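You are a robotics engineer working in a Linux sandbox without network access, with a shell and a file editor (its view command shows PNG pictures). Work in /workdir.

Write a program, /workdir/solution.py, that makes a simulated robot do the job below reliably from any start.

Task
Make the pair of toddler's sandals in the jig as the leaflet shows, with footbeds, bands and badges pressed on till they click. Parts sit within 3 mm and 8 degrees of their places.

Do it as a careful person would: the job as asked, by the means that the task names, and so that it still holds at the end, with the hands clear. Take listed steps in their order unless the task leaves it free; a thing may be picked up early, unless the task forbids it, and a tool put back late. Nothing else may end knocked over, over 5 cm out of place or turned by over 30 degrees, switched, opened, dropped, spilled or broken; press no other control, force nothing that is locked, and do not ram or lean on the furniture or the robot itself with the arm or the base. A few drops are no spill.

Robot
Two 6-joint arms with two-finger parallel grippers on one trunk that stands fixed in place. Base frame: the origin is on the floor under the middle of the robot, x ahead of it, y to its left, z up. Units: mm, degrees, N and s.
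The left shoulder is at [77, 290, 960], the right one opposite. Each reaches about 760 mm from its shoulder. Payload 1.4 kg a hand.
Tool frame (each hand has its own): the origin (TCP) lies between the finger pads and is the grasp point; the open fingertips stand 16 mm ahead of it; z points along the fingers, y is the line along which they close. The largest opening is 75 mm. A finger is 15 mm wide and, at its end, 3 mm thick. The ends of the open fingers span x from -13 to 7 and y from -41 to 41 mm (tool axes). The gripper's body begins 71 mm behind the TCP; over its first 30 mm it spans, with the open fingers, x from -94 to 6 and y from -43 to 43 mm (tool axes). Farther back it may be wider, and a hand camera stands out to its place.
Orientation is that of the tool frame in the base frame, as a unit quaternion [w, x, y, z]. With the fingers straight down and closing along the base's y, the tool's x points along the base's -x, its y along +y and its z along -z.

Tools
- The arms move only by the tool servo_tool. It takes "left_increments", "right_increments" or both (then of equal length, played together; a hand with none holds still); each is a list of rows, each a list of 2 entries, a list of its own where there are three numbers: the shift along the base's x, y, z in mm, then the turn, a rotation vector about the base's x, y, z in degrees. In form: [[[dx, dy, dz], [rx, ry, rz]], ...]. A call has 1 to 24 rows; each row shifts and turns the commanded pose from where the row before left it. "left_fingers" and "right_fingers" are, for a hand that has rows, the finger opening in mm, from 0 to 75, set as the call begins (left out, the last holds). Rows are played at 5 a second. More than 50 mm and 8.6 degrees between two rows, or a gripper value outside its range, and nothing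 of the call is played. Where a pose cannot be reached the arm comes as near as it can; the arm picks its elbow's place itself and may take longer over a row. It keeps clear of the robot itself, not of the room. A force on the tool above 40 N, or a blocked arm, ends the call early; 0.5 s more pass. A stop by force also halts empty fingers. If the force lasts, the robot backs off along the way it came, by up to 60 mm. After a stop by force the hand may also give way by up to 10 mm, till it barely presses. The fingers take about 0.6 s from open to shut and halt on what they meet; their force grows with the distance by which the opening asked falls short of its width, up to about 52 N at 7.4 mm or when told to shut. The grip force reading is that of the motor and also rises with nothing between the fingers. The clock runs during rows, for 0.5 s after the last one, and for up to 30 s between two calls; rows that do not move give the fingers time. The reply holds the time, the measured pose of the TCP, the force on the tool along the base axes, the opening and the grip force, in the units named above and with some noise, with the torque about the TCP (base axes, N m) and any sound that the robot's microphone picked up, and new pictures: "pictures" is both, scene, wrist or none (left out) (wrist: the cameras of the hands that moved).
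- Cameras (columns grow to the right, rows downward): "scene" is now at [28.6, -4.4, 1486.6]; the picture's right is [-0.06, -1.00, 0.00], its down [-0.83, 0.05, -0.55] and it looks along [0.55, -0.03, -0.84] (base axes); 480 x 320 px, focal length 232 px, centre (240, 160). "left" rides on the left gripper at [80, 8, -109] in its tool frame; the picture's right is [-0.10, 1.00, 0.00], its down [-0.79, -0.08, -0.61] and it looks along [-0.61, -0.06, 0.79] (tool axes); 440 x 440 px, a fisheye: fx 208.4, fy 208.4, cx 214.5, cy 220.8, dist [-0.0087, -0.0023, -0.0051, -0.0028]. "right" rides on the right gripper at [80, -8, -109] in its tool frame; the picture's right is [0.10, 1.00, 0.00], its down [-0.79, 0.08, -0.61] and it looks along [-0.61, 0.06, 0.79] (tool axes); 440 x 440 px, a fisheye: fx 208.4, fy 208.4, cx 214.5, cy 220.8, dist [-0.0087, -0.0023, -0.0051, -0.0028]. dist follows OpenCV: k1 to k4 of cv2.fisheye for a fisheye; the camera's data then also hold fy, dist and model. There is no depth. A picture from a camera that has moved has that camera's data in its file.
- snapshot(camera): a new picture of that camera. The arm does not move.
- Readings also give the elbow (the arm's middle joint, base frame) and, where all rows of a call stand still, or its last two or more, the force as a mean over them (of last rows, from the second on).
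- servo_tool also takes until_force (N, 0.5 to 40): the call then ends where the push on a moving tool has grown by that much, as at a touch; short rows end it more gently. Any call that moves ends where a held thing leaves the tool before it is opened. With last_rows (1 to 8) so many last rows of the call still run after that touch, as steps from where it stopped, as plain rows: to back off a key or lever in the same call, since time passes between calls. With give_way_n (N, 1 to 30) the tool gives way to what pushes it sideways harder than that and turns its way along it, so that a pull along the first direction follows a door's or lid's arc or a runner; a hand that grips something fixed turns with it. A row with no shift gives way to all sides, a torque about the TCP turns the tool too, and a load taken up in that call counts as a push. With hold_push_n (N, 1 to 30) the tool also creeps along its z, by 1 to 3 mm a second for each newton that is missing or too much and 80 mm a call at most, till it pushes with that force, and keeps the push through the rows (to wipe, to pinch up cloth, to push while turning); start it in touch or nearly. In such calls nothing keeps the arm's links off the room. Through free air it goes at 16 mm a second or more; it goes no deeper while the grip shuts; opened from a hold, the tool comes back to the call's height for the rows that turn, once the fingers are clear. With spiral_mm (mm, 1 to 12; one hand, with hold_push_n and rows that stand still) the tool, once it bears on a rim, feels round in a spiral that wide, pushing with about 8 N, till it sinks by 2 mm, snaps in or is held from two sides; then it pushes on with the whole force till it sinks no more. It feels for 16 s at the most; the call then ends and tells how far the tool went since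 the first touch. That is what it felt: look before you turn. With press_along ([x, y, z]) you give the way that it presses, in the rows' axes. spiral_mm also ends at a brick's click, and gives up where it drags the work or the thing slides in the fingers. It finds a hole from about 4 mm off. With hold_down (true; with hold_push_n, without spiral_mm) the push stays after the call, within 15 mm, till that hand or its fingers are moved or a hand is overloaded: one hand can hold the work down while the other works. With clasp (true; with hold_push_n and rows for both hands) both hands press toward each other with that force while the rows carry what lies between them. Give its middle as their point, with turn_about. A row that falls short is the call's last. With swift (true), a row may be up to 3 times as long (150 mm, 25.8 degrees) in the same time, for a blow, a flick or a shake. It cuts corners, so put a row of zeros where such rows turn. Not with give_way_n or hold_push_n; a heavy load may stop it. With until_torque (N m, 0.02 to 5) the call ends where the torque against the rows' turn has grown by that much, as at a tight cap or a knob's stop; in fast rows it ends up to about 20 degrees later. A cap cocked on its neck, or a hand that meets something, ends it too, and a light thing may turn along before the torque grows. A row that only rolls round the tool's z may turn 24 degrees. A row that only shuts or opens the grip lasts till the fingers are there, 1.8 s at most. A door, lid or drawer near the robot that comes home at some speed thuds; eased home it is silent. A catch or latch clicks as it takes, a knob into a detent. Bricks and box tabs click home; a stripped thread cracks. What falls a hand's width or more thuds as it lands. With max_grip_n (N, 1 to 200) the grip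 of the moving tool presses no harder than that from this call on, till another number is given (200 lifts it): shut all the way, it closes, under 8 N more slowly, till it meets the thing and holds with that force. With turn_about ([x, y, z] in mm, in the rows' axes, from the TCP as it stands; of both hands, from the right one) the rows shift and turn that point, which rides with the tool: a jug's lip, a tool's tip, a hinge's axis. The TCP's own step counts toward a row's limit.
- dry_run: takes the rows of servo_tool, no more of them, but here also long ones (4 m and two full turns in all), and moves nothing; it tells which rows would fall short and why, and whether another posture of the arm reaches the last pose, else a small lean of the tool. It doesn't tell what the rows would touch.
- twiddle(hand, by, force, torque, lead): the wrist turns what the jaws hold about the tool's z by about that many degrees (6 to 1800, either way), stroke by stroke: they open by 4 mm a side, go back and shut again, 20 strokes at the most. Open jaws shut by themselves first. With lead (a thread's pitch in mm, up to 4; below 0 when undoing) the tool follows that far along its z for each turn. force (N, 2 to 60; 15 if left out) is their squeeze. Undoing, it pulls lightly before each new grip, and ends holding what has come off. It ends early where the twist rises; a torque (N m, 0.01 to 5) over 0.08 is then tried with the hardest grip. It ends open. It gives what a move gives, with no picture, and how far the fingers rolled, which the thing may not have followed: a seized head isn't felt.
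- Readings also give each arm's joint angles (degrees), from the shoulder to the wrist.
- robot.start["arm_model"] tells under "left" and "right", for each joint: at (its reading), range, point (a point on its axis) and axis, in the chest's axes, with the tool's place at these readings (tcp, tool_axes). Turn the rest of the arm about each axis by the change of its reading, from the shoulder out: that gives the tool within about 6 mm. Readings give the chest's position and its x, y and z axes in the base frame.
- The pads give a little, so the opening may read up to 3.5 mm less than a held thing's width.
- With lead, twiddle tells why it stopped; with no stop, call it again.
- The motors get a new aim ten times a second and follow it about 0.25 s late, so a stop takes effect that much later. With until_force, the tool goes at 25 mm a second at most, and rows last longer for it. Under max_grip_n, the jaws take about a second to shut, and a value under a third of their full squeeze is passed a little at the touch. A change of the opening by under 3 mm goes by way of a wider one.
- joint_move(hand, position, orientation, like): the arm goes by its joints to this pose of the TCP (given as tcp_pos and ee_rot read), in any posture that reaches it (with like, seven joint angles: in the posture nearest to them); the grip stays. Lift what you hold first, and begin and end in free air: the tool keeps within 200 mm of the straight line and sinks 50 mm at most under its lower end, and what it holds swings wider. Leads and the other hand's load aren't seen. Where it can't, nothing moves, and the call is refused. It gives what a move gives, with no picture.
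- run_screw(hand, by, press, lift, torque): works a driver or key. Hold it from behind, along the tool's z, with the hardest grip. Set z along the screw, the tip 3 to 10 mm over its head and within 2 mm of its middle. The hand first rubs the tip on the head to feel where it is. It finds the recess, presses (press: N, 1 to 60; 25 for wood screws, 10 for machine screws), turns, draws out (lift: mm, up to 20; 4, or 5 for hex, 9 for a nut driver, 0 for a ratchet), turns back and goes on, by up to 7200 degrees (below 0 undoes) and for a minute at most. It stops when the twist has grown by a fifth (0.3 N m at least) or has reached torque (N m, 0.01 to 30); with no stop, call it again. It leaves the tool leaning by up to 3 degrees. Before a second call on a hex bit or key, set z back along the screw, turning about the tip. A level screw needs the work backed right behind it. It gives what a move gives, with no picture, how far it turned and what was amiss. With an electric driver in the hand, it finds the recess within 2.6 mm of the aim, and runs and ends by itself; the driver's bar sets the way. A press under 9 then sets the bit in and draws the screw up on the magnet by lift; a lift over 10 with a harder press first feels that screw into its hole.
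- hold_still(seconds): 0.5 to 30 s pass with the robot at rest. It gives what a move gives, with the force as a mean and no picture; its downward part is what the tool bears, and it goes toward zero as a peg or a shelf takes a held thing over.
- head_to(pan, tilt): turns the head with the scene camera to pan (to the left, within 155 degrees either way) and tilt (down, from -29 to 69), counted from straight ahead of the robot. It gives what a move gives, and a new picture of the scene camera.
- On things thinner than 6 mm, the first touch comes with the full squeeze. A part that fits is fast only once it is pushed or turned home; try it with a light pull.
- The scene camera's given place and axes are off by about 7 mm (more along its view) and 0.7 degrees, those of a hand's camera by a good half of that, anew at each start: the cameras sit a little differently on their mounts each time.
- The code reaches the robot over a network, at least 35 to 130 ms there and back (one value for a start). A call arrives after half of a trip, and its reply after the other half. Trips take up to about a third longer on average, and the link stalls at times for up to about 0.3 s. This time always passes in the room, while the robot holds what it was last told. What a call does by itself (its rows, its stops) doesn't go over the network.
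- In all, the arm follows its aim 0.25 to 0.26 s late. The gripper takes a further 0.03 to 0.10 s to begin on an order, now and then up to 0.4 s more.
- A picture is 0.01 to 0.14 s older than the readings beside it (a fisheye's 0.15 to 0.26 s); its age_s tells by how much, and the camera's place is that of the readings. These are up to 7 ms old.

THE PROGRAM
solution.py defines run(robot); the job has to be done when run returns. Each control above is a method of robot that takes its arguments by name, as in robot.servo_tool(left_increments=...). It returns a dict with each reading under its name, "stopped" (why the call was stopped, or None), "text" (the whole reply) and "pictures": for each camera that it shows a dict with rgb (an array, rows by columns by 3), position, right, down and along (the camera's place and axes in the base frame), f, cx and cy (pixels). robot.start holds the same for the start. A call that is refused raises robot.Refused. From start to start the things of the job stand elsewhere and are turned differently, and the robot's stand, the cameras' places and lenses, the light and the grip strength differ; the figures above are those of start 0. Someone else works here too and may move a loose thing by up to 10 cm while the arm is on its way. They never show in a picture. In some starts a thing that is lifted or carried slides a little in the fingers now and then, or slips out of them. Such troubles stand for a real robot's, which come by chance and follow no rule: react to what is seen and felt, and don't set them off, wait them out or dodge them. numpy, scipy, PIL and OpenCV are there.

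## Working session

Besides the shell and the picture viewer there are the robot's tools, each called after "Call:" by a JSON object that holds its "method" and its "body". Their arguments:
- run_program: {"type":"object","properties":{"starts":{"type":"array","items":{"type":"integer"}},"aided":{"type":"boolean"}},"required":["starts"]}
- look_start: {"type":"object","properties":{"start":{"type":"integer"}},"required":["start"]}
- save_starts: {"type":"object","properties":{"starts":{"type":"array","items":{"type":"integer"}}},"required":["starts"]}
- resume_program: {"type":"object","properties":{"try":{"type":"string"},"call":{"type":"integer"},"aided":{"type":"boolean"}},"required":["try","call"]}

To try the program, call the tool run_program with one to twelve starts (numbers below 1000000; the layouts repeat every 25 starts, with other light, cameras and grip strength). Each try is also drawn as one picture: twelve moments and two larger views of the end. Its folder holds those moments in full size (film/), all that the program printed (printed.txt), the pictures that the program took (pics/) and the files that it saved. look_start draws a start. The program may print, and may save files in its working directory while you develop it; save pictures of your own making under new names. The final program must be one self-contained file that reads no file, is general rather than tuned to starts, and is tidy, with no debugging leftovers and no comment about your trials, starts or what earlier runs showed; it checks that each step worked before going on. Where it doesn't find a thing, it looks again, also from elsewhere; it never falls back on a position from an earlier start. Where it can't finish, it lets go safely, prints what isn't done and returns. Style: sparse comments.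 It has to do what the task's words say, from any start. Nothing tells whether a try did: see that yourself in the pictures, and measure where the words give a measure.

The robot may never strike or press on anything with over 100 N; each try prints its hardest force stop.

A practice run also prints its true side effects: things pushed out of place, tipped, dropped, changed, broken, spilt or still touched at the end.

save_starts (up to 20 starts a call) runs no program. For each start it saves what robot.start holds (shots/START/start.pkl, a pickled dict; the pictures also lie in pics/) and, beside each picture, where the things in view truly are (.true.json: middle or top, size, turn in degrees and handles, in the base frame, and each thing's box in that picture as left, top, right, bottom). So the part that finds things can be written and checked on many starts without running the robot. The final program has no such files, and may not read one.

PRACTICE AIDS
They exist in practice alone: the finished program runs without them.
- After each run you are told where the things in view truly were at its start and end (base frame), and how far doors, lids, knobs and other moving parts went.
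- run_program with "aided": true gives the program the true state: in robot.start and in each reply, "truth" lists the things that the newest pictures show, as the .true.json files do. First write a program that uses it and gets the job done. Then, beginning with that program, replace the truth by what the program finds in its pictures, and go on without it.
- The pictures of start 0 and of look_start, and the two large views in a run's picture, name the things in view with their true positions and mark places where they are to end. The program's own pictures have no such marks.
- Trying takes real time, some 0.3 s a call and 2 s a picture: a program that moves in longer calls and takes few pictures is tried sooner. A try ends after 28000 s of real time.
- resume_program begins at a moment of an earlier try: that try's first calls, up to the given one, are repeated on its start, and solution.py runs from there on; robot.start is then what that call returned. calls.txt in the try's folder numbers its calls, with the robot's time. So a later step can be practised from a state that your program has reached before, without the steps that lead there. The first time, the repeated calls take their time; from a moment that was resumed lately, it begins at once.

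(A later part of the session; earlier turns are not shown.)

View /workdir/v/a.png

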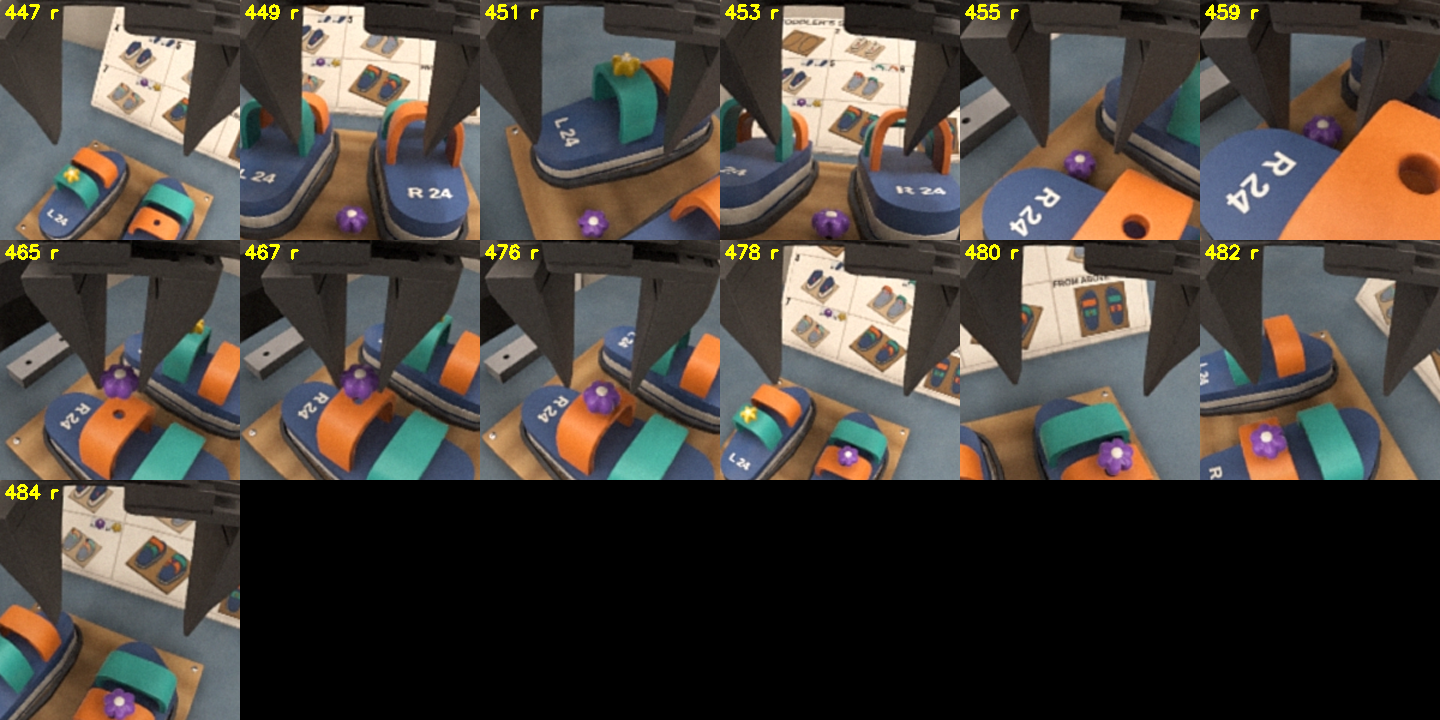

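```bash
cd /workdir; ls; wc -l src/*.py
```

```text
__pycache__
ba.pkl
ba.py
build.py
calls.py
close.pkl
col.py
core.py
core_027.py
dbg.py
dev.py
ed.py
ev.py
ev_new.txt
ev_old.txt
evall.sh
everr.py
evs.py
evv.py
exp.py
fing.py
frozen
jig1.pkl
jig1.py
kin.py
lag.py
lg.sh
lg2.sh
med_left.npy
med_right.npy
mont.py
pics
plantest.py
plot.py
r24.txt
rec.py
rec_old.py
resume.txt
rob.py
runs
shots
show.py
sol_dev.py
sol_drop.py
solution.py
src
src_old1
src_old2
src_old3
start0
t1.py
t10.py
t11.py
t12.py
t13.py
t14.py
t15.py
t16.py
t17.py
t18.py
t19.py
t2.py
t20.py
t21.py
t22.py
t23.py
t24.py
t25.py
t26.py
t27.py
t28.py
t29.py
t3.py
t30.py
t31.py
t32.py
t4.py
t40.py
t41.py
t42.py
t43.py
t44.py
t45.py
t46.py
t47.py
t48.py
t5.py
t50.py
t6.py
t7.py
t8.py
t9.py
tab.py
tr.py
v
vis.py
  154 src/a_geom.py
  205 src/b_models.py
  359 src/c_vision.py
  248 src/d_arm.py
   95 src/e_parts.py
  373 src/f_bench.py
  137 src/g_plan.py
  358 src/h_work.py
 1929 total
```

```bash
cd /workdir; cat src/a_geom.py src/b_models.py
```

```text
"""Assemble a pair of toddler's sandals in the jig.

The world frame is fixed to the jig. One Kalman filter holds the errors of both
arms and the poses of all parts; it is fed with model edges found in the hand
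cameras' pictures. Lengths are in mm, angles in degrees, poses are 4x4 matrices.
"""
import collections
import copy
import functools
import itertools

import cv2
import numpy as np
from scipy import ndimage
from scipy.spatial import ConvexHull
from scipy.spatial.transform import Rotation

TABLE = 740.0
EYE = np.eye(4)
UP = np.array([0.0, 0.0, 1.0])


class Trouble(Exception):
    """A step did not work; the caller may try again."""


# ---------------------------------------------------------------- geometry

def pose(shift=(0, 0, 0), turn=(0, 0, 0)):
    T = np.eye(4)
    T[:3, :3] = cv2.Rodrigues(np.radians(np.array(turn, float)))[0]
    T[:3, 3] = shift
    return T


def at(x, y, z, yaw=0.0):
    return pose((x, y, z), (0, 0, yaw))


def from_axes(x, y, z, origin=(0, 0, 0)):
    u, _, v = np.linalg.svd(np.array([x, y, z], float).T)
    T = pose(origin)
    T[:3, :3] = u @ v
    return T


def inv(T):
    M = np.eye(4)
    M[:3, :3] = T[:3, :3].T
    M[:3, 3] = -T[:3, 3] @ T[:3, :3]
    return M


def put(T, points):
    return np.asarray(points) @ T[:3, :3].T + T[:3, 3]


def nudge(T, step):
    """Shift by step[:3] and turn about the own origin by step[3:], in the parent's axes."""
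    M = pose(turn=step[3:]) @ T
    M[:3, 3] = T[:3, 3] + step[:3]
    return M


def lifted(T, height):
    return at(0, 0, height) @ T


def gap(A, B):
    """The nudge that takes A to B."""
    turn = Rotation.from_matrix(B[:3, :3] @ A[:3, :3].T).as_rotvec()
    return np.r_[B[:3, 3] - A[:3, 3], np.degrees(turn)]


def size(v):
    return np.sqrt(np.sum(np.square(v), axis=-1))


def unit(v):
    return v / (size(v)[..., None] + 1e-12)


def dot(a, b):
    return np.sum(a * b, axis=-1)


def ramp(x, low, high):
    return np.clip((x - low) / (high - low), 0, 1)


def wrap(angle, period=360):
    return (angle + period / 2) % period - period / 2


def heading(T):
    return np.degrees(np.arctan2(T[1, 0], T[0, 0]))


def dragged(T, handle, centre, gyration, step):
    """Where a thing at T ends when a point of it is pulled a short way: it trails like a cart."""
    point, lever = put(T, handle), put(T, handle) - put(T, centre)
    turn = np.degrees(np.cross(lever, step)[2] / (dot(lever[:2], lever[:2]) + gyration ** 2))
    return at(*(point + step), turn) @ pose(-point) @ T


def hand_pose(point, yaw, lean, roll=0.0):
    """Fingers down, camera behind; lean tips the fingers forward about their closing axis."""
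    return at(*point, yaw) @ pose(turn=(0, -lean, 0)) @ pose(turn=(roll, 0, 0)) @ pose(turn=(0, 180, 0))


# ---------------------------------------------------------------- kinematics

JOINT_RANGE = np.array([[-148, 173], [-88, 118], [2, 175], [-88, 88], [2, 178], [-118, 118]])
LINK_MASS = np.array([1.4, 1.0, 0.45, 0.4, 0.8])
FLIP = pose(turn=(0, 180, 0))


def chain(q, side):
    """Frames of the six joints and of the tool; side is 1 (left) or -1 (right)."""
    links = (((60, 300 * side, 960), (0, 0, -side * q[0])), ((20, 0, 0), (0, q[1], 0)),
             ((0, 0, 264), (0, q[2] - 90, 0)), ((245, 0, 60), (0, q[3] - 90, 0)),
             ((0, 0, -74), (side * (q[4] - 90), 0, 0)), ((0, 0, 0), (0, 0, side * q[5])),
             ((-44, 0, -166.3), (0, 180, 0)))
    return list(itertools.accumulate((pose(*link) for link in links), np.matmul))


def joints_for(T, side):
    """Joint angles for a tool pose, and the distance from shoulder to wrist (516 at most)."""
    w = put(T, (-44, 0, -166.3)) - (60, 300 * side, 960)
    azimuth = np.arctan2(w[1], w[0])
    M = at(0, 0, 0, -np.degrees(azimuth)) @ T @ FLIP
    tilt, pitch = np.arcsin(np.clip(-M[1, 2], -1, 1)), np.arctan2(M[0, 2], M[2, 2])
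    out, up = np.hypot(w[0], w[1]) - 20 + 74 * np.sin(pitch), w[2] + 74 * np.cos(pitch)
    span, fore = np.hypot(out, up), np.hypot(245, 60)
    bend = np.arccos(np.clip((span ** 2 - 264 ** 2 - fore ** 2) / (2 * 264 * fore), -1, 1))
    q2 = np.arctan2(out, up) - np.arctan2(fore * np.sin(bend), 264 + fore * np.cos(bend))
    q3 = bend + np.arctan2(60, 245)
    q = [-side * azimuth, q2, q3, pitch - q2 - q3 + np.pi, side * tilt + np.pi / 2,
         side * np.arctan2(M[1, 0], M[1, 1])]
    return np.degrees(q), span


def joint_axes(frames, side):
    return np.array([sign * T[:3, k] for T, k, sign in zip(frames, (2, 1, 1, 1, 0, 2), (-side, 1, 1, 1, side, side))])


def weight_torques(q, side):
    frames = chain(q, side)
    p, axes = np.array([T[:3, 3] for T in frames]), joint_axes(frames, side)
    centres = np.vstack([(p[1:4] + p[2:5]) / 2, p[4], put(frames[6], (-40, 0, -100))])
    return np.array([0.0] + [-0.00981 * LINK_MASS[j - 1:] @ np.cross(axes[j], centres[j - 1:] - p[j])[:, 2]
                             for j in range(1, 6)])


# ---------------------------------------------------------------- shapes

CONTOUR, CREASE, MARK = range(3)


def circle(x, y, radius, count=28):
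    a = np.arange(count) * 2 * np.pi / count
    return np.c_[x + radius * np.cos(a), y + radius * np.sin(a)]


def box(x, y, length, width):
    return np.array([[-1, -1], [1, -1], [1, 1], [-1, 1]]) * (length / 2, width / 2) + (x, y)


def mirrored(outline, side):
    return outline if side > 0 else (outline * (1, -1))[::-1]


def outward(outline):
    along = unit(np.roll(outline, -1, axis=0) - outline)
    return np.c_[along[:, 1], -along[:, 0]]


def widened(outline, by):
    after = outward(outline)
    before = np.roll(after, 1, axis=0)
    return outline + by * (before + after) / (1 + dot(before, after))[:, None]


def spread(a, b, step):
    count = max(1, round(size(b - a) / step))
    return a + (b - a) * (np.arange(count)[:, None] + 0.5) / count


def edge_samples(a, b, face, other_face, role, step):
    """Rows of point, direction, the normals of the two faces that meet there, role and length."""
    points = spread(a, b, step)
    rest = np.r_[unit(b - a), face, other_face, role, size(b - a) / len(points)]
    return np.c_[points, np.tile(rest, (len(points), 1))]


def ring_samples(outline, z, face, role, step):
    corners = np.c_[outline, np.full(len(outline), z)]
    return [edge_samples(a, b, face, np.r_[n, 0], role, step)
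            for a, b, n in zip(corners, np.roll(corners, -1, axis=0), outward(outline))]


class Prism:
    """Counter-clockwise outlines (holes clockwise) drawn out from low to high along a frame's z."""
    GRID = 4

    def __init__(self, outlines, low, high, frame=EYE):
        self.outlines, self.frame = [np.array(o, float) for o in outlines], frame
        flat = np.vstack(self.outlines)
        self.low, self.high = np.r_[flat.min(axis=0), low], np.r_[flat.max(axis=0), high]
        self.corners = put(frame, [(*p, z) for p in flat for z in (low, high)])
        self.grid = np.zeros(np.int32((self.high - self.low)[1::-1] * self.GRID + 2), np.uint8)
        cv2.fillPoly(self.grid, [np.int32((o - self.low[:2]) * self.GRID * 16) for o in self.outlines], 1, shift=4)

    def samples(self, step, top_only=False):
        rows = []
        for outline in self.outlines:
            rows += ring_samples(outline, self.high[2], UP, CREASE if top_only else CONTOUR, step)
            if not top_only:
                rows += ring_samples(outline, self.low[2], -UP, CONTOUR, step)
                normals = np.c_[outward(outline), np.zeros(len(outline))]
                rows += [edge_samples(np.r_[p, self.low[2]], np.r_[p, self.high[2]], a, b, CONTOUR, step)
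                         for p, a, b in zip(outline, np.roll(normals, 1, axis=0), normals)]
        rows = np.vstack(rows)
        rows[:, :12] = (rows[:, :12].reshape(-1, 4, 3) @ self.frame[:3, :3].T).reshape(-1, 12)
        rows[:, :3] += self.frame[:3, 3]
        return rows

    def blocks(self, T, eye, rays, limit):
        """Which of the stretches eye + rays * (0..limit) pass through the prism of a thing at T."""
        M = inv(T @ self.frame)
        start, rays = put(M, eye), rays @ M[:3, :3].T + 1e-9
        a, b = (self.low - start) / rays, (self.high - start) / rays
        enter = np.maximum(np.minimum(a, b).max(axis=1), 0)
        leave = np.minimum(np.maximum(a, b).min(axis=1), limit)
        hit = enter < leave
        t = np.linspace(enter[hit], leave[hit], 20)[..., None]
        cell = np.int32((start[:2] + t * rays[hit, :2] - self.low[:2]) * self.GRID + 0.5)
        hit[hit] = self.grid[cell[..., 1], cell[..., 0]].any(axis=0)
        return hit


class Shape:
    """A solid made of prisms. Its origin is at its bottom, and its x points to the toes once assembled."""

    def __init__(self, colour, prisms, period=360, step=1.5, marks=(), top_only=False, floor=0.0):
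        self.colour, self.prisms, self.period, self.floor = colour, prisms, period, floor
        self.corners = np.vstack([p.corners for p in prisms])
        low, high = self.corners.min(axis=0), self.corners.max(axis=0)
        self.middle, self.height = (low + high) / 2, high[2]
        self.radius = size(self.corners - self.middle).max()
        self.small = self.radius < 30
        self.planes = np.unique(ConvexHull(self.corners).equations.round(3), axis=0)
        rows = [p.samples(step, top_only) for p in prisms]
        for mark in marks:
            rows += ring_samples(mark[::-1], self.height, UP, MARK, 1.5)
        self.samples = np.vstack(rows)

    def blocks(self, T, eye, rays, limit=np.inf):
        return np.any([p.blocks(T, eye, rays, limit) for p in self.prisms], axis=0)

    def distance(self, T, points):
        """Roughly how far the nearest of the points is from the hull."""
        return (put(inv(T), points) @ self.planes[:, :3].T + self.planes[:, 3]).max(axis=1).min()

    def twins(self):
        """The turns that leave the shape as it is."""
        return [at(0, 0, 0, yaw) for yaw in range(0, 360, self.period or 15)]


PLATE_HEIGHT, RIM_HEIGHT, SOLE_HEIGHT, BED_HEIGHT, POCKET, TAB = 12.0, 5.7, 18.0, 14.0, 7.0, 11.0
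SEAT_X, SEAT_Y = 7.3, 62.1
MODULE_X, SQUEAKER_X, CUSHION_X, LOW_X, HIGH_X = 29.8, -16.1, -62.0, 27.9, -16.1
FOOT = cv2.convexHull(np.float32(np.vstack(
    [circle(-65, 0, 28.05, 48), circle(27.9, 0.2, 38.8, 60), circle(54.6, -10.85, 25.15, 44)])))[:, 0].astype(float)
RIM = np.array([(-93.9, 0), (-91.3, -11.8), (-84.5, -21.3), (-74.8, -27.2), (-9, -39.95), (40.6, -39.85),
                (63.9, -35.1), (73.3, -29.2), (78.8, -21), (80.8, -11.5), (79.2, -1.3), (66.4, 18.2), (57.4, 27.6),
                (46.4, 35.4), (40.2, 37.9), (28.4, 40.1), (-8.6, 40.1), (-74.8, 27.1), (-84.5, 21.2), (-91.3, 11.7)])
POCKETS = [box(MODULE_X, 0, 23.5, 31.4), circle(SQUEAKER_X, 0, 8.65), circle(CUSHION_X, 0, 13.7)]
SLOTS = [box(x, side * y, 21, 4.8) for x, y in ((LOW_X, 30.95), (HIGH_X, 26.5)) for side in (1, -1)]
ACROSS = from_axes((0, 1, 0), (0, 0, 1), (1, 0, 0))
LENGTHWISE = from_axes((0, 0, 1), (1, 0, 0), (0, 1, 0))


def rounded(outline, height, bevel):
    return [Prism([outline], bevel, height - bevel), Prism([widened(outline, -bevel)], 0, height)]


def foot_shape(colour, height, marks, side):
    return Shape(colour, [Prism([mirrored(FOOT, side)], 0, height)], step=3, marks=marks, top_only=True)


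def band_shape(colour, span, height, rise, marks=()):
    def arch(half, top):
        a = np.linspace(0, 1, 12) ** 1.6 * np.pi / 2
        a = np.r_[a / 2, np.pi / 2 - a[-2::-1] / 2][::2]
        quarter = np.c_[half * np.abs(np.cos(a)) ** 0.615, height - rise + (rise - height + top) * np.sin(a) ** 0.615]
        return np.vstack([(half, TAB), quarter, (quarter * (-1, 1))[-2::-1], (-half, TAB)])
    profile = np.vstack([arch(span / 2, height), arch(span / 2 - 6, height - 5.3)[::-1]])
    tabs = [Prism([box(0, side * (span / 2 - 3.5), 20, 4)], 0, TAB) for side in (1, -1)]
    return Shape(colour, [Prism([profile], -14, 14, ACROSS)] + tabs, period=180, marks=marks)


def badge_shape(colour, lobes, notch):
    a = np.arange(6 * lobes) * np.pi / 3 / lobes
    reach = notch + (11 - notch) * np.abs(np.cos(a * lobes / 2)) ** (lobes < 6 and 1.5 or 0.8)
    outline = np.c_[np.sin(a), -np.cos(a)] * reach[:, None]
    layers = [Prism([outline * scale], low, high) for scale, low, high in ((0.85, 6, 8.5), (1, 8.5, 12.5), (0.8, 12.5, 15))]
    return Shape(colour, layers + [Prism([circle(0, 0, 3.5, 12)], 0, 6)], step=1, floor=11)


def rim_shape(side):
    return Shape('rim', [Prism([mirrored(widened(RIM, 6.25), side), mirrored(RIM, side)[::-1]], 0, RIM_HEIGHT)], step=3)


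def gripper_shape(width):
    back = np.array([(0, 17), (2.5, 16), (7, -2), (9.5, -20), (19, -38), (27, -48), (27, -60), (0, -60)])[::-1]
    blade = [(17, -6.5), (0, -20.5), (-27, -45), (-60, -80), (-60, 7), (17, 7)][::-1]
    prisms = [Prism([box(-40, 0, 108, 130)], -200, -48)]
    for side in (1, -1):
        prisms.append(Prism([mirrored((back + (width / 2, 0))[:, ::-1], side)[::-1, ::-1]], 2, 7.5, ACROSS))
        prisms.append(Prism([blade], side * (width / 2 + 1.5) - 1, side * (width / 2 + 1.5) + 1, LENGTHWISE))
    return prisms


def lattice(*spans):
    return np.array(list(itertools.product(*(np.linspace(*span) for span in spans))))


@functools.cache
def hand_points(width):
    """Points on the fingers, the gripper's body, the wrist and the camera, in the tool's frame."""
    rows = ((16.5, -9, 3), (8, -14, 5), (-2, -23, 7), (-14, -34, 9), (-26, -46, 13), (-38, -60, 19), (-50, -85, 27))
    finger = np.array([(x, width / 2 + y, z) for z, far, thick in rows for x, y in
                       [(x, 0) for x in np.linspace(far, 7, 5)] + [(7, thick), (0, thick), (far, 3)]])
    return np.vstack([finger, finger * (1, -1, 1), lattice((-94, 6, 6), (-45, 45, 5), (-100, -65, 2)),
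                      lattice((-80, -8, 3), (-38, 38, 3), (-200, -130, 3)), lattice((66, 96, 3), (-24, 24, 4), (-124, -96, 3)),
                      lattice((20, 50, 3), (-8, 8, 2), (-125, -110, 2))])


PLATE = Shape('wood', [Prism([box(0, 0, 216.7, 239.9)], 0.6, PLATE_HEIGHT - 0.6)], period=180, step=4)
NEXT_JOB = Shape('grey', [Prism([[(-190, -512), (-190, -900), (330, -900), (330, -680), (88, -524)]], 0, 30)], step=50)
HOLDER = Shape('grey', [Prism([box(0, 0, 31, 102)], 0, 16.5)])
LEAFLET = Shape('white', [Prism([[(0, -97), (265, 38), (265, 45), (0, 97)]], -210, 210, LENGTHWISE)], step=50)
MODULE = Shape('green', [Prism([box(0, 0, 21.6, 29.6)], 0.3, 15.7)], period=180, step=1)
SQUEAKER = Shape('yellow', rounded(circle(0, 0, 7.75), 16, 1.2), period=0, step=1)
CUSHION = Shape('red', rounded(circle(0, 0, 12.7, 36), 16, 1.6), period=0, step=1)

PINCH = np.array([-2.5, 0, 11.5])
TIP = 16.5
TIP_CORNERS = np.array([(-6, 0, 16.5), (4.5, 0, 16.5), (6.8, 0, 15.4)])
# The outline of a finger as its camera sees it, from the pad's far edge round the tip to its back.
FINGER = np.array([(-43.9, 1.98, -27), (-19.7, 0.37, 0), (-5.85, 0.41, 16.43), (4.38, 0.4, 16.27),
                   (6.55, 2.33, 15.31), (4.4, 6.74, -2), (7.34, 9.17, -20), (5.78, 18.71, -38)])
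MOUNT = {1: from_axes((-0.0974, 0.9952, 0.0002), (-0.7871, -0.0769, -0.6121), (-0.6091, -0.0598, 0.7908),
                      (80.11, 7.82, -108.79)),
         -1: from_axes((0.097, 0.9953, 0.0001), (-0.7871, 0.0768, -0.612), (-0.6092, 0.0593, 0.7908),
                       (80.07, -7.85, -110.04))}
```

```bash
cd /workdir; cat src/c_vision.py
```

```text
# ---------------------------------------------------------------- pictures

# hue, its half width, least and greatest saturation
COLOURS = {'teal': (150, 13, 0.13, 1), 'green': (106, 22, 0.07, 1), 'blue': (197, 12.5, 0.1, 1),
           'purple': (238, 24, 0.09, 1), 'red': (-36, 16, 0.14, 1), 'orange': (-8, 10, 0.25, 1),
           'yellow': (23, 11, 0.15, 1), 'wood': (3, 14, 0.09, 0.42), 'table': (178, 22, 0.03, 0.22)}


def sample(image, pixels):
    grid = np.float32(pixels).reshape(-1, pixels.shape[-2], 2)
    values = cv2.remap(image, grid[..., 0], grid[..., 1], cv2.INTER_LINEAR)
    return values.reshape(pixels.shape[:-1] + image.shape[2:])


class View:
    """A picture with its lens, its colours balanced on a known grey."""

    def __init__(self, picture, grey):
        self.focal = np.array([picture['f'], picture.get('fy', picture['f'])])
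        self.centre = np.array([picture['cx'], picture['cy']])
        self.dist = picture.get('dist')
        self.T = from_axes(picture['right'], picture['down'], picture['along'], picture['position'])
        self.image = cv2.GaussianBlur(np.float32(picture['rgb'] * grey.mean() / grey), (0, 0), 0.6)
        r, g, b = cv2.GaussianBlur(self.image, (0, 0), 0.6).transpose(2, 0, 1)
        warm, green = (r - b) / (r + g + b + 15), (2 * g - r - b) / (r + g + b + 15) / 1.73
        self.hue, self.saturation = np.degrees(np.arctan2(green, warm)), np.hypot(warm, green)
        self.light = self.image[..., 1]
        self.glare = ramp(cv2.GaussianBlur(np.float32(picture['rgb'][..., 0]), (0, 0), 0.8), 235, 253)
        self.maps = {}
        table = self.light[self.like('table') > 0.9]
        self.level = np.percentile(table, 65) if len(table) > 2000 else 105.0

    def like(self, colour):
        """How much each pixel looks like a colour, from 0 to 1."""
        if colour not in self.maps:
            if colour == 'white':
                like = ramp(self.image.min(axis=2), min(self.level, 200), min(1.35 * self.level, 232))
                like *= ramp(self.saturation, 0.1, 0.06)
            elif colour == 'rim':
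                like = ramp(self.image[..., 0] / self.level, 1.5, 1.0) * ramp(self.saturation, 0.16, 0.09)
            elif colour == 'dark':
                like = ramp(self.image.max(axis=2) / self.level, 1.15, 0.85) * ramp(self.saturation, 0.11, 0.05)
            else:
                hue, width, low, high = COLOURS[colour]
                # Where the red channel clips, a colour is paler and more yellow.
                spill = 6 * self.glare * (colour == 'orange')
                hue, width, low = hue + 7 * self.glare + spill, width + spill, low * (1 - 0.32 * self.glare)
                like = (ramp(np.abs(wrap(self.hue - hue)), width + 3, width - 3) * ramp(self.light, 8, 20)
                        * ramp(self.saturation, 0.75 * low, 1.25 * low) * ramp(self.saturation, 1.1 * high, 0.9 * high))
            self.maps[colour] = np.float32(like)
        return self.maps[colour]

    def stretch(self, angle):
        return 1 + angle ** 2 * np.polyval(self.dist[::-1], np.minimum(angle, 1.4) ** 2)

    def project(self, points):
        X = put(inv(self.T), points)
        off = size(X[..., :2]) + 1e-9
        angle = np.arctan2(off, X[..., 2])
        return X[..., :2] * (angle * self.stretch(angle) / off)[..., None] * self.focal + self.centre

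    def rays(self, pixels):
        m = (np.asarray(pixels, float) - self.centre) / self.focal
        if self.dist is None:
            return unit(np.concatenate([m, np.ones_like(m[..., :1])], axis=-1)) @ self.T[:3, :3].T
        angle = size(m)
        for _ in range(5):
            angle = size(m) / self.stretch(angle)
        X = np.concatenate([unit(m) * np.sin(angle)[..., None], np.cos(angle)[..., None]], axis=-1)
        return X @ self.T[:3, :3].T

    def on_level(self, pixels, z):
        rays = self.rays(pixels)
        return self.T[:3, 3] + rays * ((z - self.T[2, 3]) / np.minimum(rays[..., 2], -1e-3))[..., None]

    def shows(self, pixels, margin=8):
        inside = np.all((pixels > margin) & (pixels < np.array(self.light.shape[::-1]) - 1 - margin), axis=-1)
        return inside if self.dist is None else inside & (size(pixels - self.centre) < 226 - margin)

    def blobs(self, colour):
        mask = cv2.morphologyEx(np.uint8(self.like(colour) > 0.5), cv2.MORPH_CLOSE, np.ones((3, 3)))
        count, labels, stats, _ = cv2.connectedComponentsWithStats(mask)
        for k in range(1, count):
            if stats[k, cv2.CC_STAT_AREA] >= 12:
                blob = np.uint8(labels == k)
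                if colour in ('green', 'red'):
                    cv2.fillConvexPoly(blob, cv2.convexHull(cv2.findNonZero(blob)), 1)
                yield blob > 0 if colour in ('teal', 'orange') else ndimage.binary_fill_holes(blob)

    def normals(self, points, directions, outward_hint):
        pixels = self.project(points)
        along = unit(self.project(points + 0.05 * directions) - pixels)
        normals = np.c_[-along[:, 1], along[:, 0]]
        return pixels, normals * np.sign(dot(normals, self.project(points + 0.05 * outward_hint) - pixels))[:, None]

    def seek_edges(self, pixels, normals, reach, colour, by_shade):
        """Along each normal, the nearest clear step from the colour to another (or from light to dark)."""
        t = np.arange(-reach - 3, reach + 3.01, 0.5)
        line = pixels[:, None] + normals[:, None] * t[:, None]
        side = np.c_[-normals[:, 1], normals[:, 0]][:, None]
        rgb = sum(sample(self.image, line + k * side) for k in (-1, 0, 1)) / 3
        like, table = (sum(sample(self.like(c), line + k * side) for k in (-1, 0, 1)) / 3 for c in (colour, 'table'))
        step = size(rgb[:, 8:-4] - rgb[:, 4:-8])
        inner, outer = rgb[:, 2:-10, 1], rgb[:, 10:-2, 1]
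        shade = ramp((inner - outer) / (inner + 5), 0, 0.16)
        fits = np.where(by_shade[:, None], shade * like[:, 1:-11], like[:, 1:-11] - like[:, 11:-1])
        if colour == 'wood':
            fits *= table[:, 12:]
        elif colour not in ('rim', 'dark'):
            # Shadow and gloss take a face's colour away; there any clear edge will do.
            plain = ramp(step / (np.minimum(inner, outer) + 15), 0.08, 0.16) * (1 - like[:, 11:-1])
            fits = np.maximum(fits, 0.36 * np.where(by_shade[:, None], shade, plain) * (1 - table[:, 1:-11] * table[:, 11:-1]))
        peak = np.zeros(step.shape, bool)
        peak[:, 1:-1] = (step[:, 1:-1] >= step[:, :-2]) & (step[:, 1:-1] > step[:, 2:])
        score = np.where(peak & (fits > 0.3), fits * np.sqrt(step) * np.exp(-0.5 * (t[6:-6] / reach) ** 2), 0)
        rows, best = np.arange(len(pixels)), np.clip(score.argmax(axis=1), 1, step.shape[1] - 2)
        a, b, c = (step[rows, best + k] for k in (-1, 0, 1))
        return t[6:-6][best] + 0.25 * (a - c) / np.minimum(a - 2 * b + c, -1e-6), score[rows, best] > 0


def hidden(eye, rays, limit, solids):
    mask = np.zeros(len(rays), bool)
    for solid, T in solids:
        mask |= solid.blocks(T, eye, rays, limit)
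    return mask


def visible_edges(view, shape, T, solids):
    """Edge samples of a shape at T that the view shows clear of the other solids."""
    eye, rows = put(inv(T), view.T[:3, 3]), shape.samples
    rays = rows[:, :3] - eye
    top, wall = dot(rows[:, 6:9], rays) < 0, dot(rows[:, 9:12], rays) < 0
    wall_pixels = -dot(rows[:, 9:12], rays) * shape.height * view.focal[0] / dot(rays, rays)
    inner = top & ((rows[:, 12] == MARK) | ((rows[:, 12] == CREASE) & (wall_pixels > 4)))
    keep = inner | ((top != wall) & (rows[:, 12] != MARK))
    if shape.small:
        # A top face that is seen edge-on mirrors what lies behind it.
        keep &= (rows[:, 8] < 0.99) | (np.abs(unit(rays)[:, 2]) > 0.22)
    rows, rays, inner = rows[keep], rays[keep], inner[keep]
    out = unit(np.cross(rows[:, 3:6], rays))
    out *= np.sign(dot(out, rows[:, 9:12] + rows[:, 6:9] * ~inner[:, None]))[:, None]
    R, eye = T[:3, :3].T, view.T[:3, 3]
    points, rays, out, directions = put(T, rows[:, :3]), rays @ R, out @ R, rows[:, 3:6] @ R
    pixel = size(rays) / view.focal[0]
    aside = out * pixel[:, None]
    keep = view.shows(view.project(points)) & (size(rays) < np.where((rows[:, 12] == MARK) | (shape.colour == 'rim'), 230, 520))
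    keep &= inner | ~(shape.blocks(T, eye, rays + 1.2 * aside) | shape.blocks(T, eye, rays + 3 * aside))
    for k in (-3, 3):
        keep[keep] = ~hidden(eye, (rays + k * aside)[keep], 0.97, solids)
    length = rows[:, 13] * size(np.cross(directions, unit(rays))) / pixel
    weight = np.minimum(length / 2.5, 1) * np.where(rows[:, 12] == MARK, 0.3, 1)
    return rows[keep, :3], rows[keep, 3:6], out[keep] @ R.T, inner[keep], weight[keep]


def finger_edges(width):
    rows = []
    for a, b in zip(FINGER, FINGER[1:]):
        for side in (1, -1):
            ends = (np.array([a, b]) + (0, width / 2, 0)) * (1, side, 1)
            middle = np.array([0, side * (width / 2 + 5), -22])
            rows += [np.r_[p, unit(ends[1] - ends[0]), unit(p - middle)] for p in spread(*ends, 2.5)]
    rows = np.array(rows)
    return rows[:, :3], rows[:, 3:6], rows[:, 6:], np.zeros(len(rows), bool), np.ones(len(rows))


def climb(score, start, moves, steps):
    """Pattern search for the highest score."""
    best, p = score(start), start
    for step in steps:
        for move in np.vstack([np.diag(moves), -np.diag(moves)]) * step:
            trial = score(p + move)
            if trial > best:
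                best, p = trial, p + move
    return best, p


def overlap(a, b):
    return (a & b).sum() / max((a | b).sum(), 1)


class Silhouette:
    """A colour blob on a coarse grid, less what the hand hides, and how far each ray gets among the things."""

    def __init__(self, view, blob, hand, things=()):
        x, y, w, h = cv2.boundingRect(np.uint8(blob))
        pad, stride = max(w, h) // 2 + 4, max(1, max(w, h) // 26)
        grid = np.mgrid[x - pad:x + w + pad:stride, y - pad:y + h + pad:stride].reshape(2, -1).T
        grid, self.eye = grid[view.shows(grid, 2)], view.T[:3, 3]
        self.grid = grid[~hidden(self.eye, view.rays(grid), np.inf, hand)]
        self.rays, self.seen = view.rays(self.grid), blob[self.grid[:, 1], self.grid[:, 0]]
        self.depth = np.full(len(self.rays), 2048.0)
        for step in 2.0 ** np.arange(10, -2, -1):
            self.depth -= step * hidden(self.eye, self.rays, self.depth - step, things)

    def cover(self, shape, T):
        return shape.blocks(T, self.eye, self.rays, self.depth)


def match_blob(view, blob, shape, floor, solids):
    """Best overlap of a colour blob with a shape that stands on a level, and the pose that gives it."""
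    look, level = Silhouette(view, blob, solids), floor + shape.middle[2] - shape.corners[:, 2].min()
    if look.seen.sum() < 8:
        return 0.0, EYE

    def placed(p):
        return at(p[0], p[1], level, p[2]) @ pose(-shape.middle)

    def centre(mask):
        return view.on_level(look.grid[mask].mean(axis=0), level)[:2]

    def score(p):
        return overlap(look.cover(shape, placed(p)), look.seen)

    guesses = [np.r_[centre(look.seen), yaw] for yaw in range(0, shape.period or 1, 15)]
    for p in guesses * 2:
        mask = look.cover(shape, placed(p))
        if mask.any():
            p[:2] += centre(look.seen) - centre(mask)
    moves = (shape.radius / 80 + 0.2, shape.radius / 80 + 0.2, bool(shape.period))
    best, p = max((climb(score, p, moves, (4, 4, 4, 2, 2, 1, 1)) for p in sorted(guesses, key=score)[-2:]),
                  key=lambda item: item[0])
    return best, placed(p)


def meeting(looks, masks):
    """Where the middles of those pixels meet in space; with one look, a little above the bench."""
    A = np.diag([0, 0, 0.004])
    b = A @ (0, 0, TABLE + 20)
    for look, mask in zip(looks, masks):
        ray = unit(look.rays[mask].mean(axis=0))
        off_ray = np.eye(3) - np.outer(ray, ray)
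        A, b = A + off_ray, b + off_ray @ look.eye
    return np.linalg.solve(A, b)


def match_views(looks, shape, tilts):
    """Best overlap of silhouettes from several sides with a shape at about those tilts, and the pose that gives it."""
    def placed(T):
        return T @ pose(-shape.middle)

    def score(T):
        sunk = max(TABLE - 1 - put(placed(T), shape.corners)[:, 2].min(), 0)
        return np.mean([overlap(look.cover(shape, placed(T)), look.seen) for look in looks]) - 0.02 * sunk

    def refined(T):
        moves = [shape.radius / 80 + 0.15] * 3 + [1.5 * any(tilts)] * 2 + [1.5]
        best, p = climb(lambda p: score(nudge(T, p)), np.zeros(6), moves, (5, 5, 5, 3, 3, 3, 2, 2, 1, 1, 1))
        return best, placed(nudge(T, p))

    middle = meeting(looks, [look.seen for look in looks])
    guesses = [at(*middle, yaw) @ pose(turn=(0, tilt, 0)) @ at(0, 0, 0, spin) for yaw in range(0, 360, 20)
               for tilt in tilts for spin in range(0, tilt and shape.period or 1, 45)]
    for T in guesses:
        masks = [look.cover(shape, placed(T)) for look in looks]
        if all(mask.any() for mask in masks):
            T[:3, 3] += middle - meeting(looks, masks)
    return max(map(refined, sorted(guesses, key=score)[-2 * len(tilts):]), key=lambda item: item[0])


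# ---------------------------------------------------------------- estimation

class Belief:
    """Mean and covariance of all unknowns."""

    def __init__(self):
        self.x, self.P = np.zeros(0), np.zeros((0, 0))

    def add(self, sigma, mean=0.0):
        cells = np.arange(len(sigma)) + len(self.x)
        self.x, self.P = np.pad(self.x, (0, len(sigma))), np.pad(self.P, (0, len(sigma)))
        self.reset(cells, sigma, mean)
        return cells

    def reset(self, cells, sigma, mean=0.0):
        self.fade(cells, 0.0, sigma)
        self.x[cells] = mean

    def fade(self, cells, keep, sigma):
        """Let the cells drift towards fresh noise of that size."""
        self.x[cells] *= keep
        self.P[cells] *= keep
        self.P[:, cells] *= keep
        self.loosen(cells, np.multiply(sigma, np.sqrt(1 - keep ** 2)))

    def save(self):
        return self.x.copy(), self.P.copy()

    def restore(self, saved):
        self.x, self.P = saved[0].copy(), saved[1].copy()

    def loosen(self, cells, sigma):
        """Add noise: a sigma for each cell, or rows that are ways in which the cells move together."""
        ways = np.diag(sigma) if np.ndim(sigma) == 1 else sigma
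        self.P[np.ix_(cells, cells)] += ways.T @ ways

    def measure(self, function, sigma):
        """Take in that the function of the unknowns is zero."""
        value = function(self.x)
        slope = np.array([function(self.x + 1e-4 * e) - value for e in np.eye(len(self.x))]) / 1e-4
        gain = self.P @ slope / (slope @ self.P @ slope + sigma ** 2)
        self.x, self.P = self.x - gain * value, self.P - np.outer(gain, slope @ self.P)

    def twists(self, function, cells):
        """Derivative of a pose by the cells, as twists (turn, shift) about the world's origin."""
        back, J = inv(function(self.x)), np.zeros((6, len(self.x)))
        for cell in cells:
            x = self.x.copy()
            x[cell] += 1e-4
            D = function(x) @ back
            J[:, cell] = np.r_[D[2, 1], D[0, 2], D[1, 0], D[:3, 3]] / 1e-4
        return J


class Part:
    """A thing with a pose in the world or, while held, in a hand."""

    def __init__(self, belief, name, shape, T=None):
        self.belief, self.name, self.shape, self.base = belief, name, shape, T
        self.cells = belief.add(np.zeros(6))
        self.holder = self.share = self.extent = None
        self.done = False

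    def locate(self, T, sigma, holder=None):
        self.base, self.holder, self.share = T, holder, None
        self.belief.reset(self.cells, sigma)

    def local(self, x=None):
        pivot = PINCH if self.holder else self.base[:3, 3]
        return nudge(pose(pivot), (self.belief.x if x is None else x)[self.cells]) @ pose(-pivot) @ self.base

    def pose(self, x=None):
        return self.holder.tool(x) @ self.local(x) if self.holder else self.local(x)

    def centre(self):
        return put(self.pose(), self.shape.middle)

    def twists(self):
        return self.belief.twists(self.pose, np.r_[self.cells, self.holder.cells] if self.holder else self.cells)


def edge_terms(view, colour, blur, T, edges, reach):
    """Information about a thing's twist from its edges, and the share of them found in place."""
    points, directions, out, by_shade, weight = edges
    if len(points) < 4:
        return np.zeros((6, 6)), np.zeros(6), None
    points = put(T, points)
    pixels, normals = view.normals(points, directions @ T[:3, :3].T, out @ T[:3, :3].T)
    offset, found = view.seek_edges(pixels, normals, reach, colour, by_shade)
    slope = np.stack([dot(view.project(points + 0.01 * e) - pixels, normals) / 0.01 for e in np.eye(3)], axis=1)
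    # The last two unknowns take up how much blur widens outlines and shaded edges.
    A = np.c_[np.cross(points, slope), slope, ~by_shade, by_shade]
    trust = weight * found / (1 + (offset / max(0.6, reach / 4)) ** 2) / (0.3 + 0.08 * reach) ** 2
    trust /= (1 + (size(points - view.T[:3, 3]) / 260) ** 4) * (6 if colour == 'rim' else 1)
    H, b = A.T @ (A * trust[:, None]), A.T @ (trust * offset)
    share = H[:6, 6:] @ np.linalg.inv(H[6:, 6:] + np.diag([1 / blur ** 2, 10.0]))
    agree = weight @ (found & (np.abs(offset) < 1.3)) / weight.sum() if weight.sum() > 5 else None
    return H[:6, :6] - share @ H[6:, :6], b[:6] - share @ b[6:], agree
```

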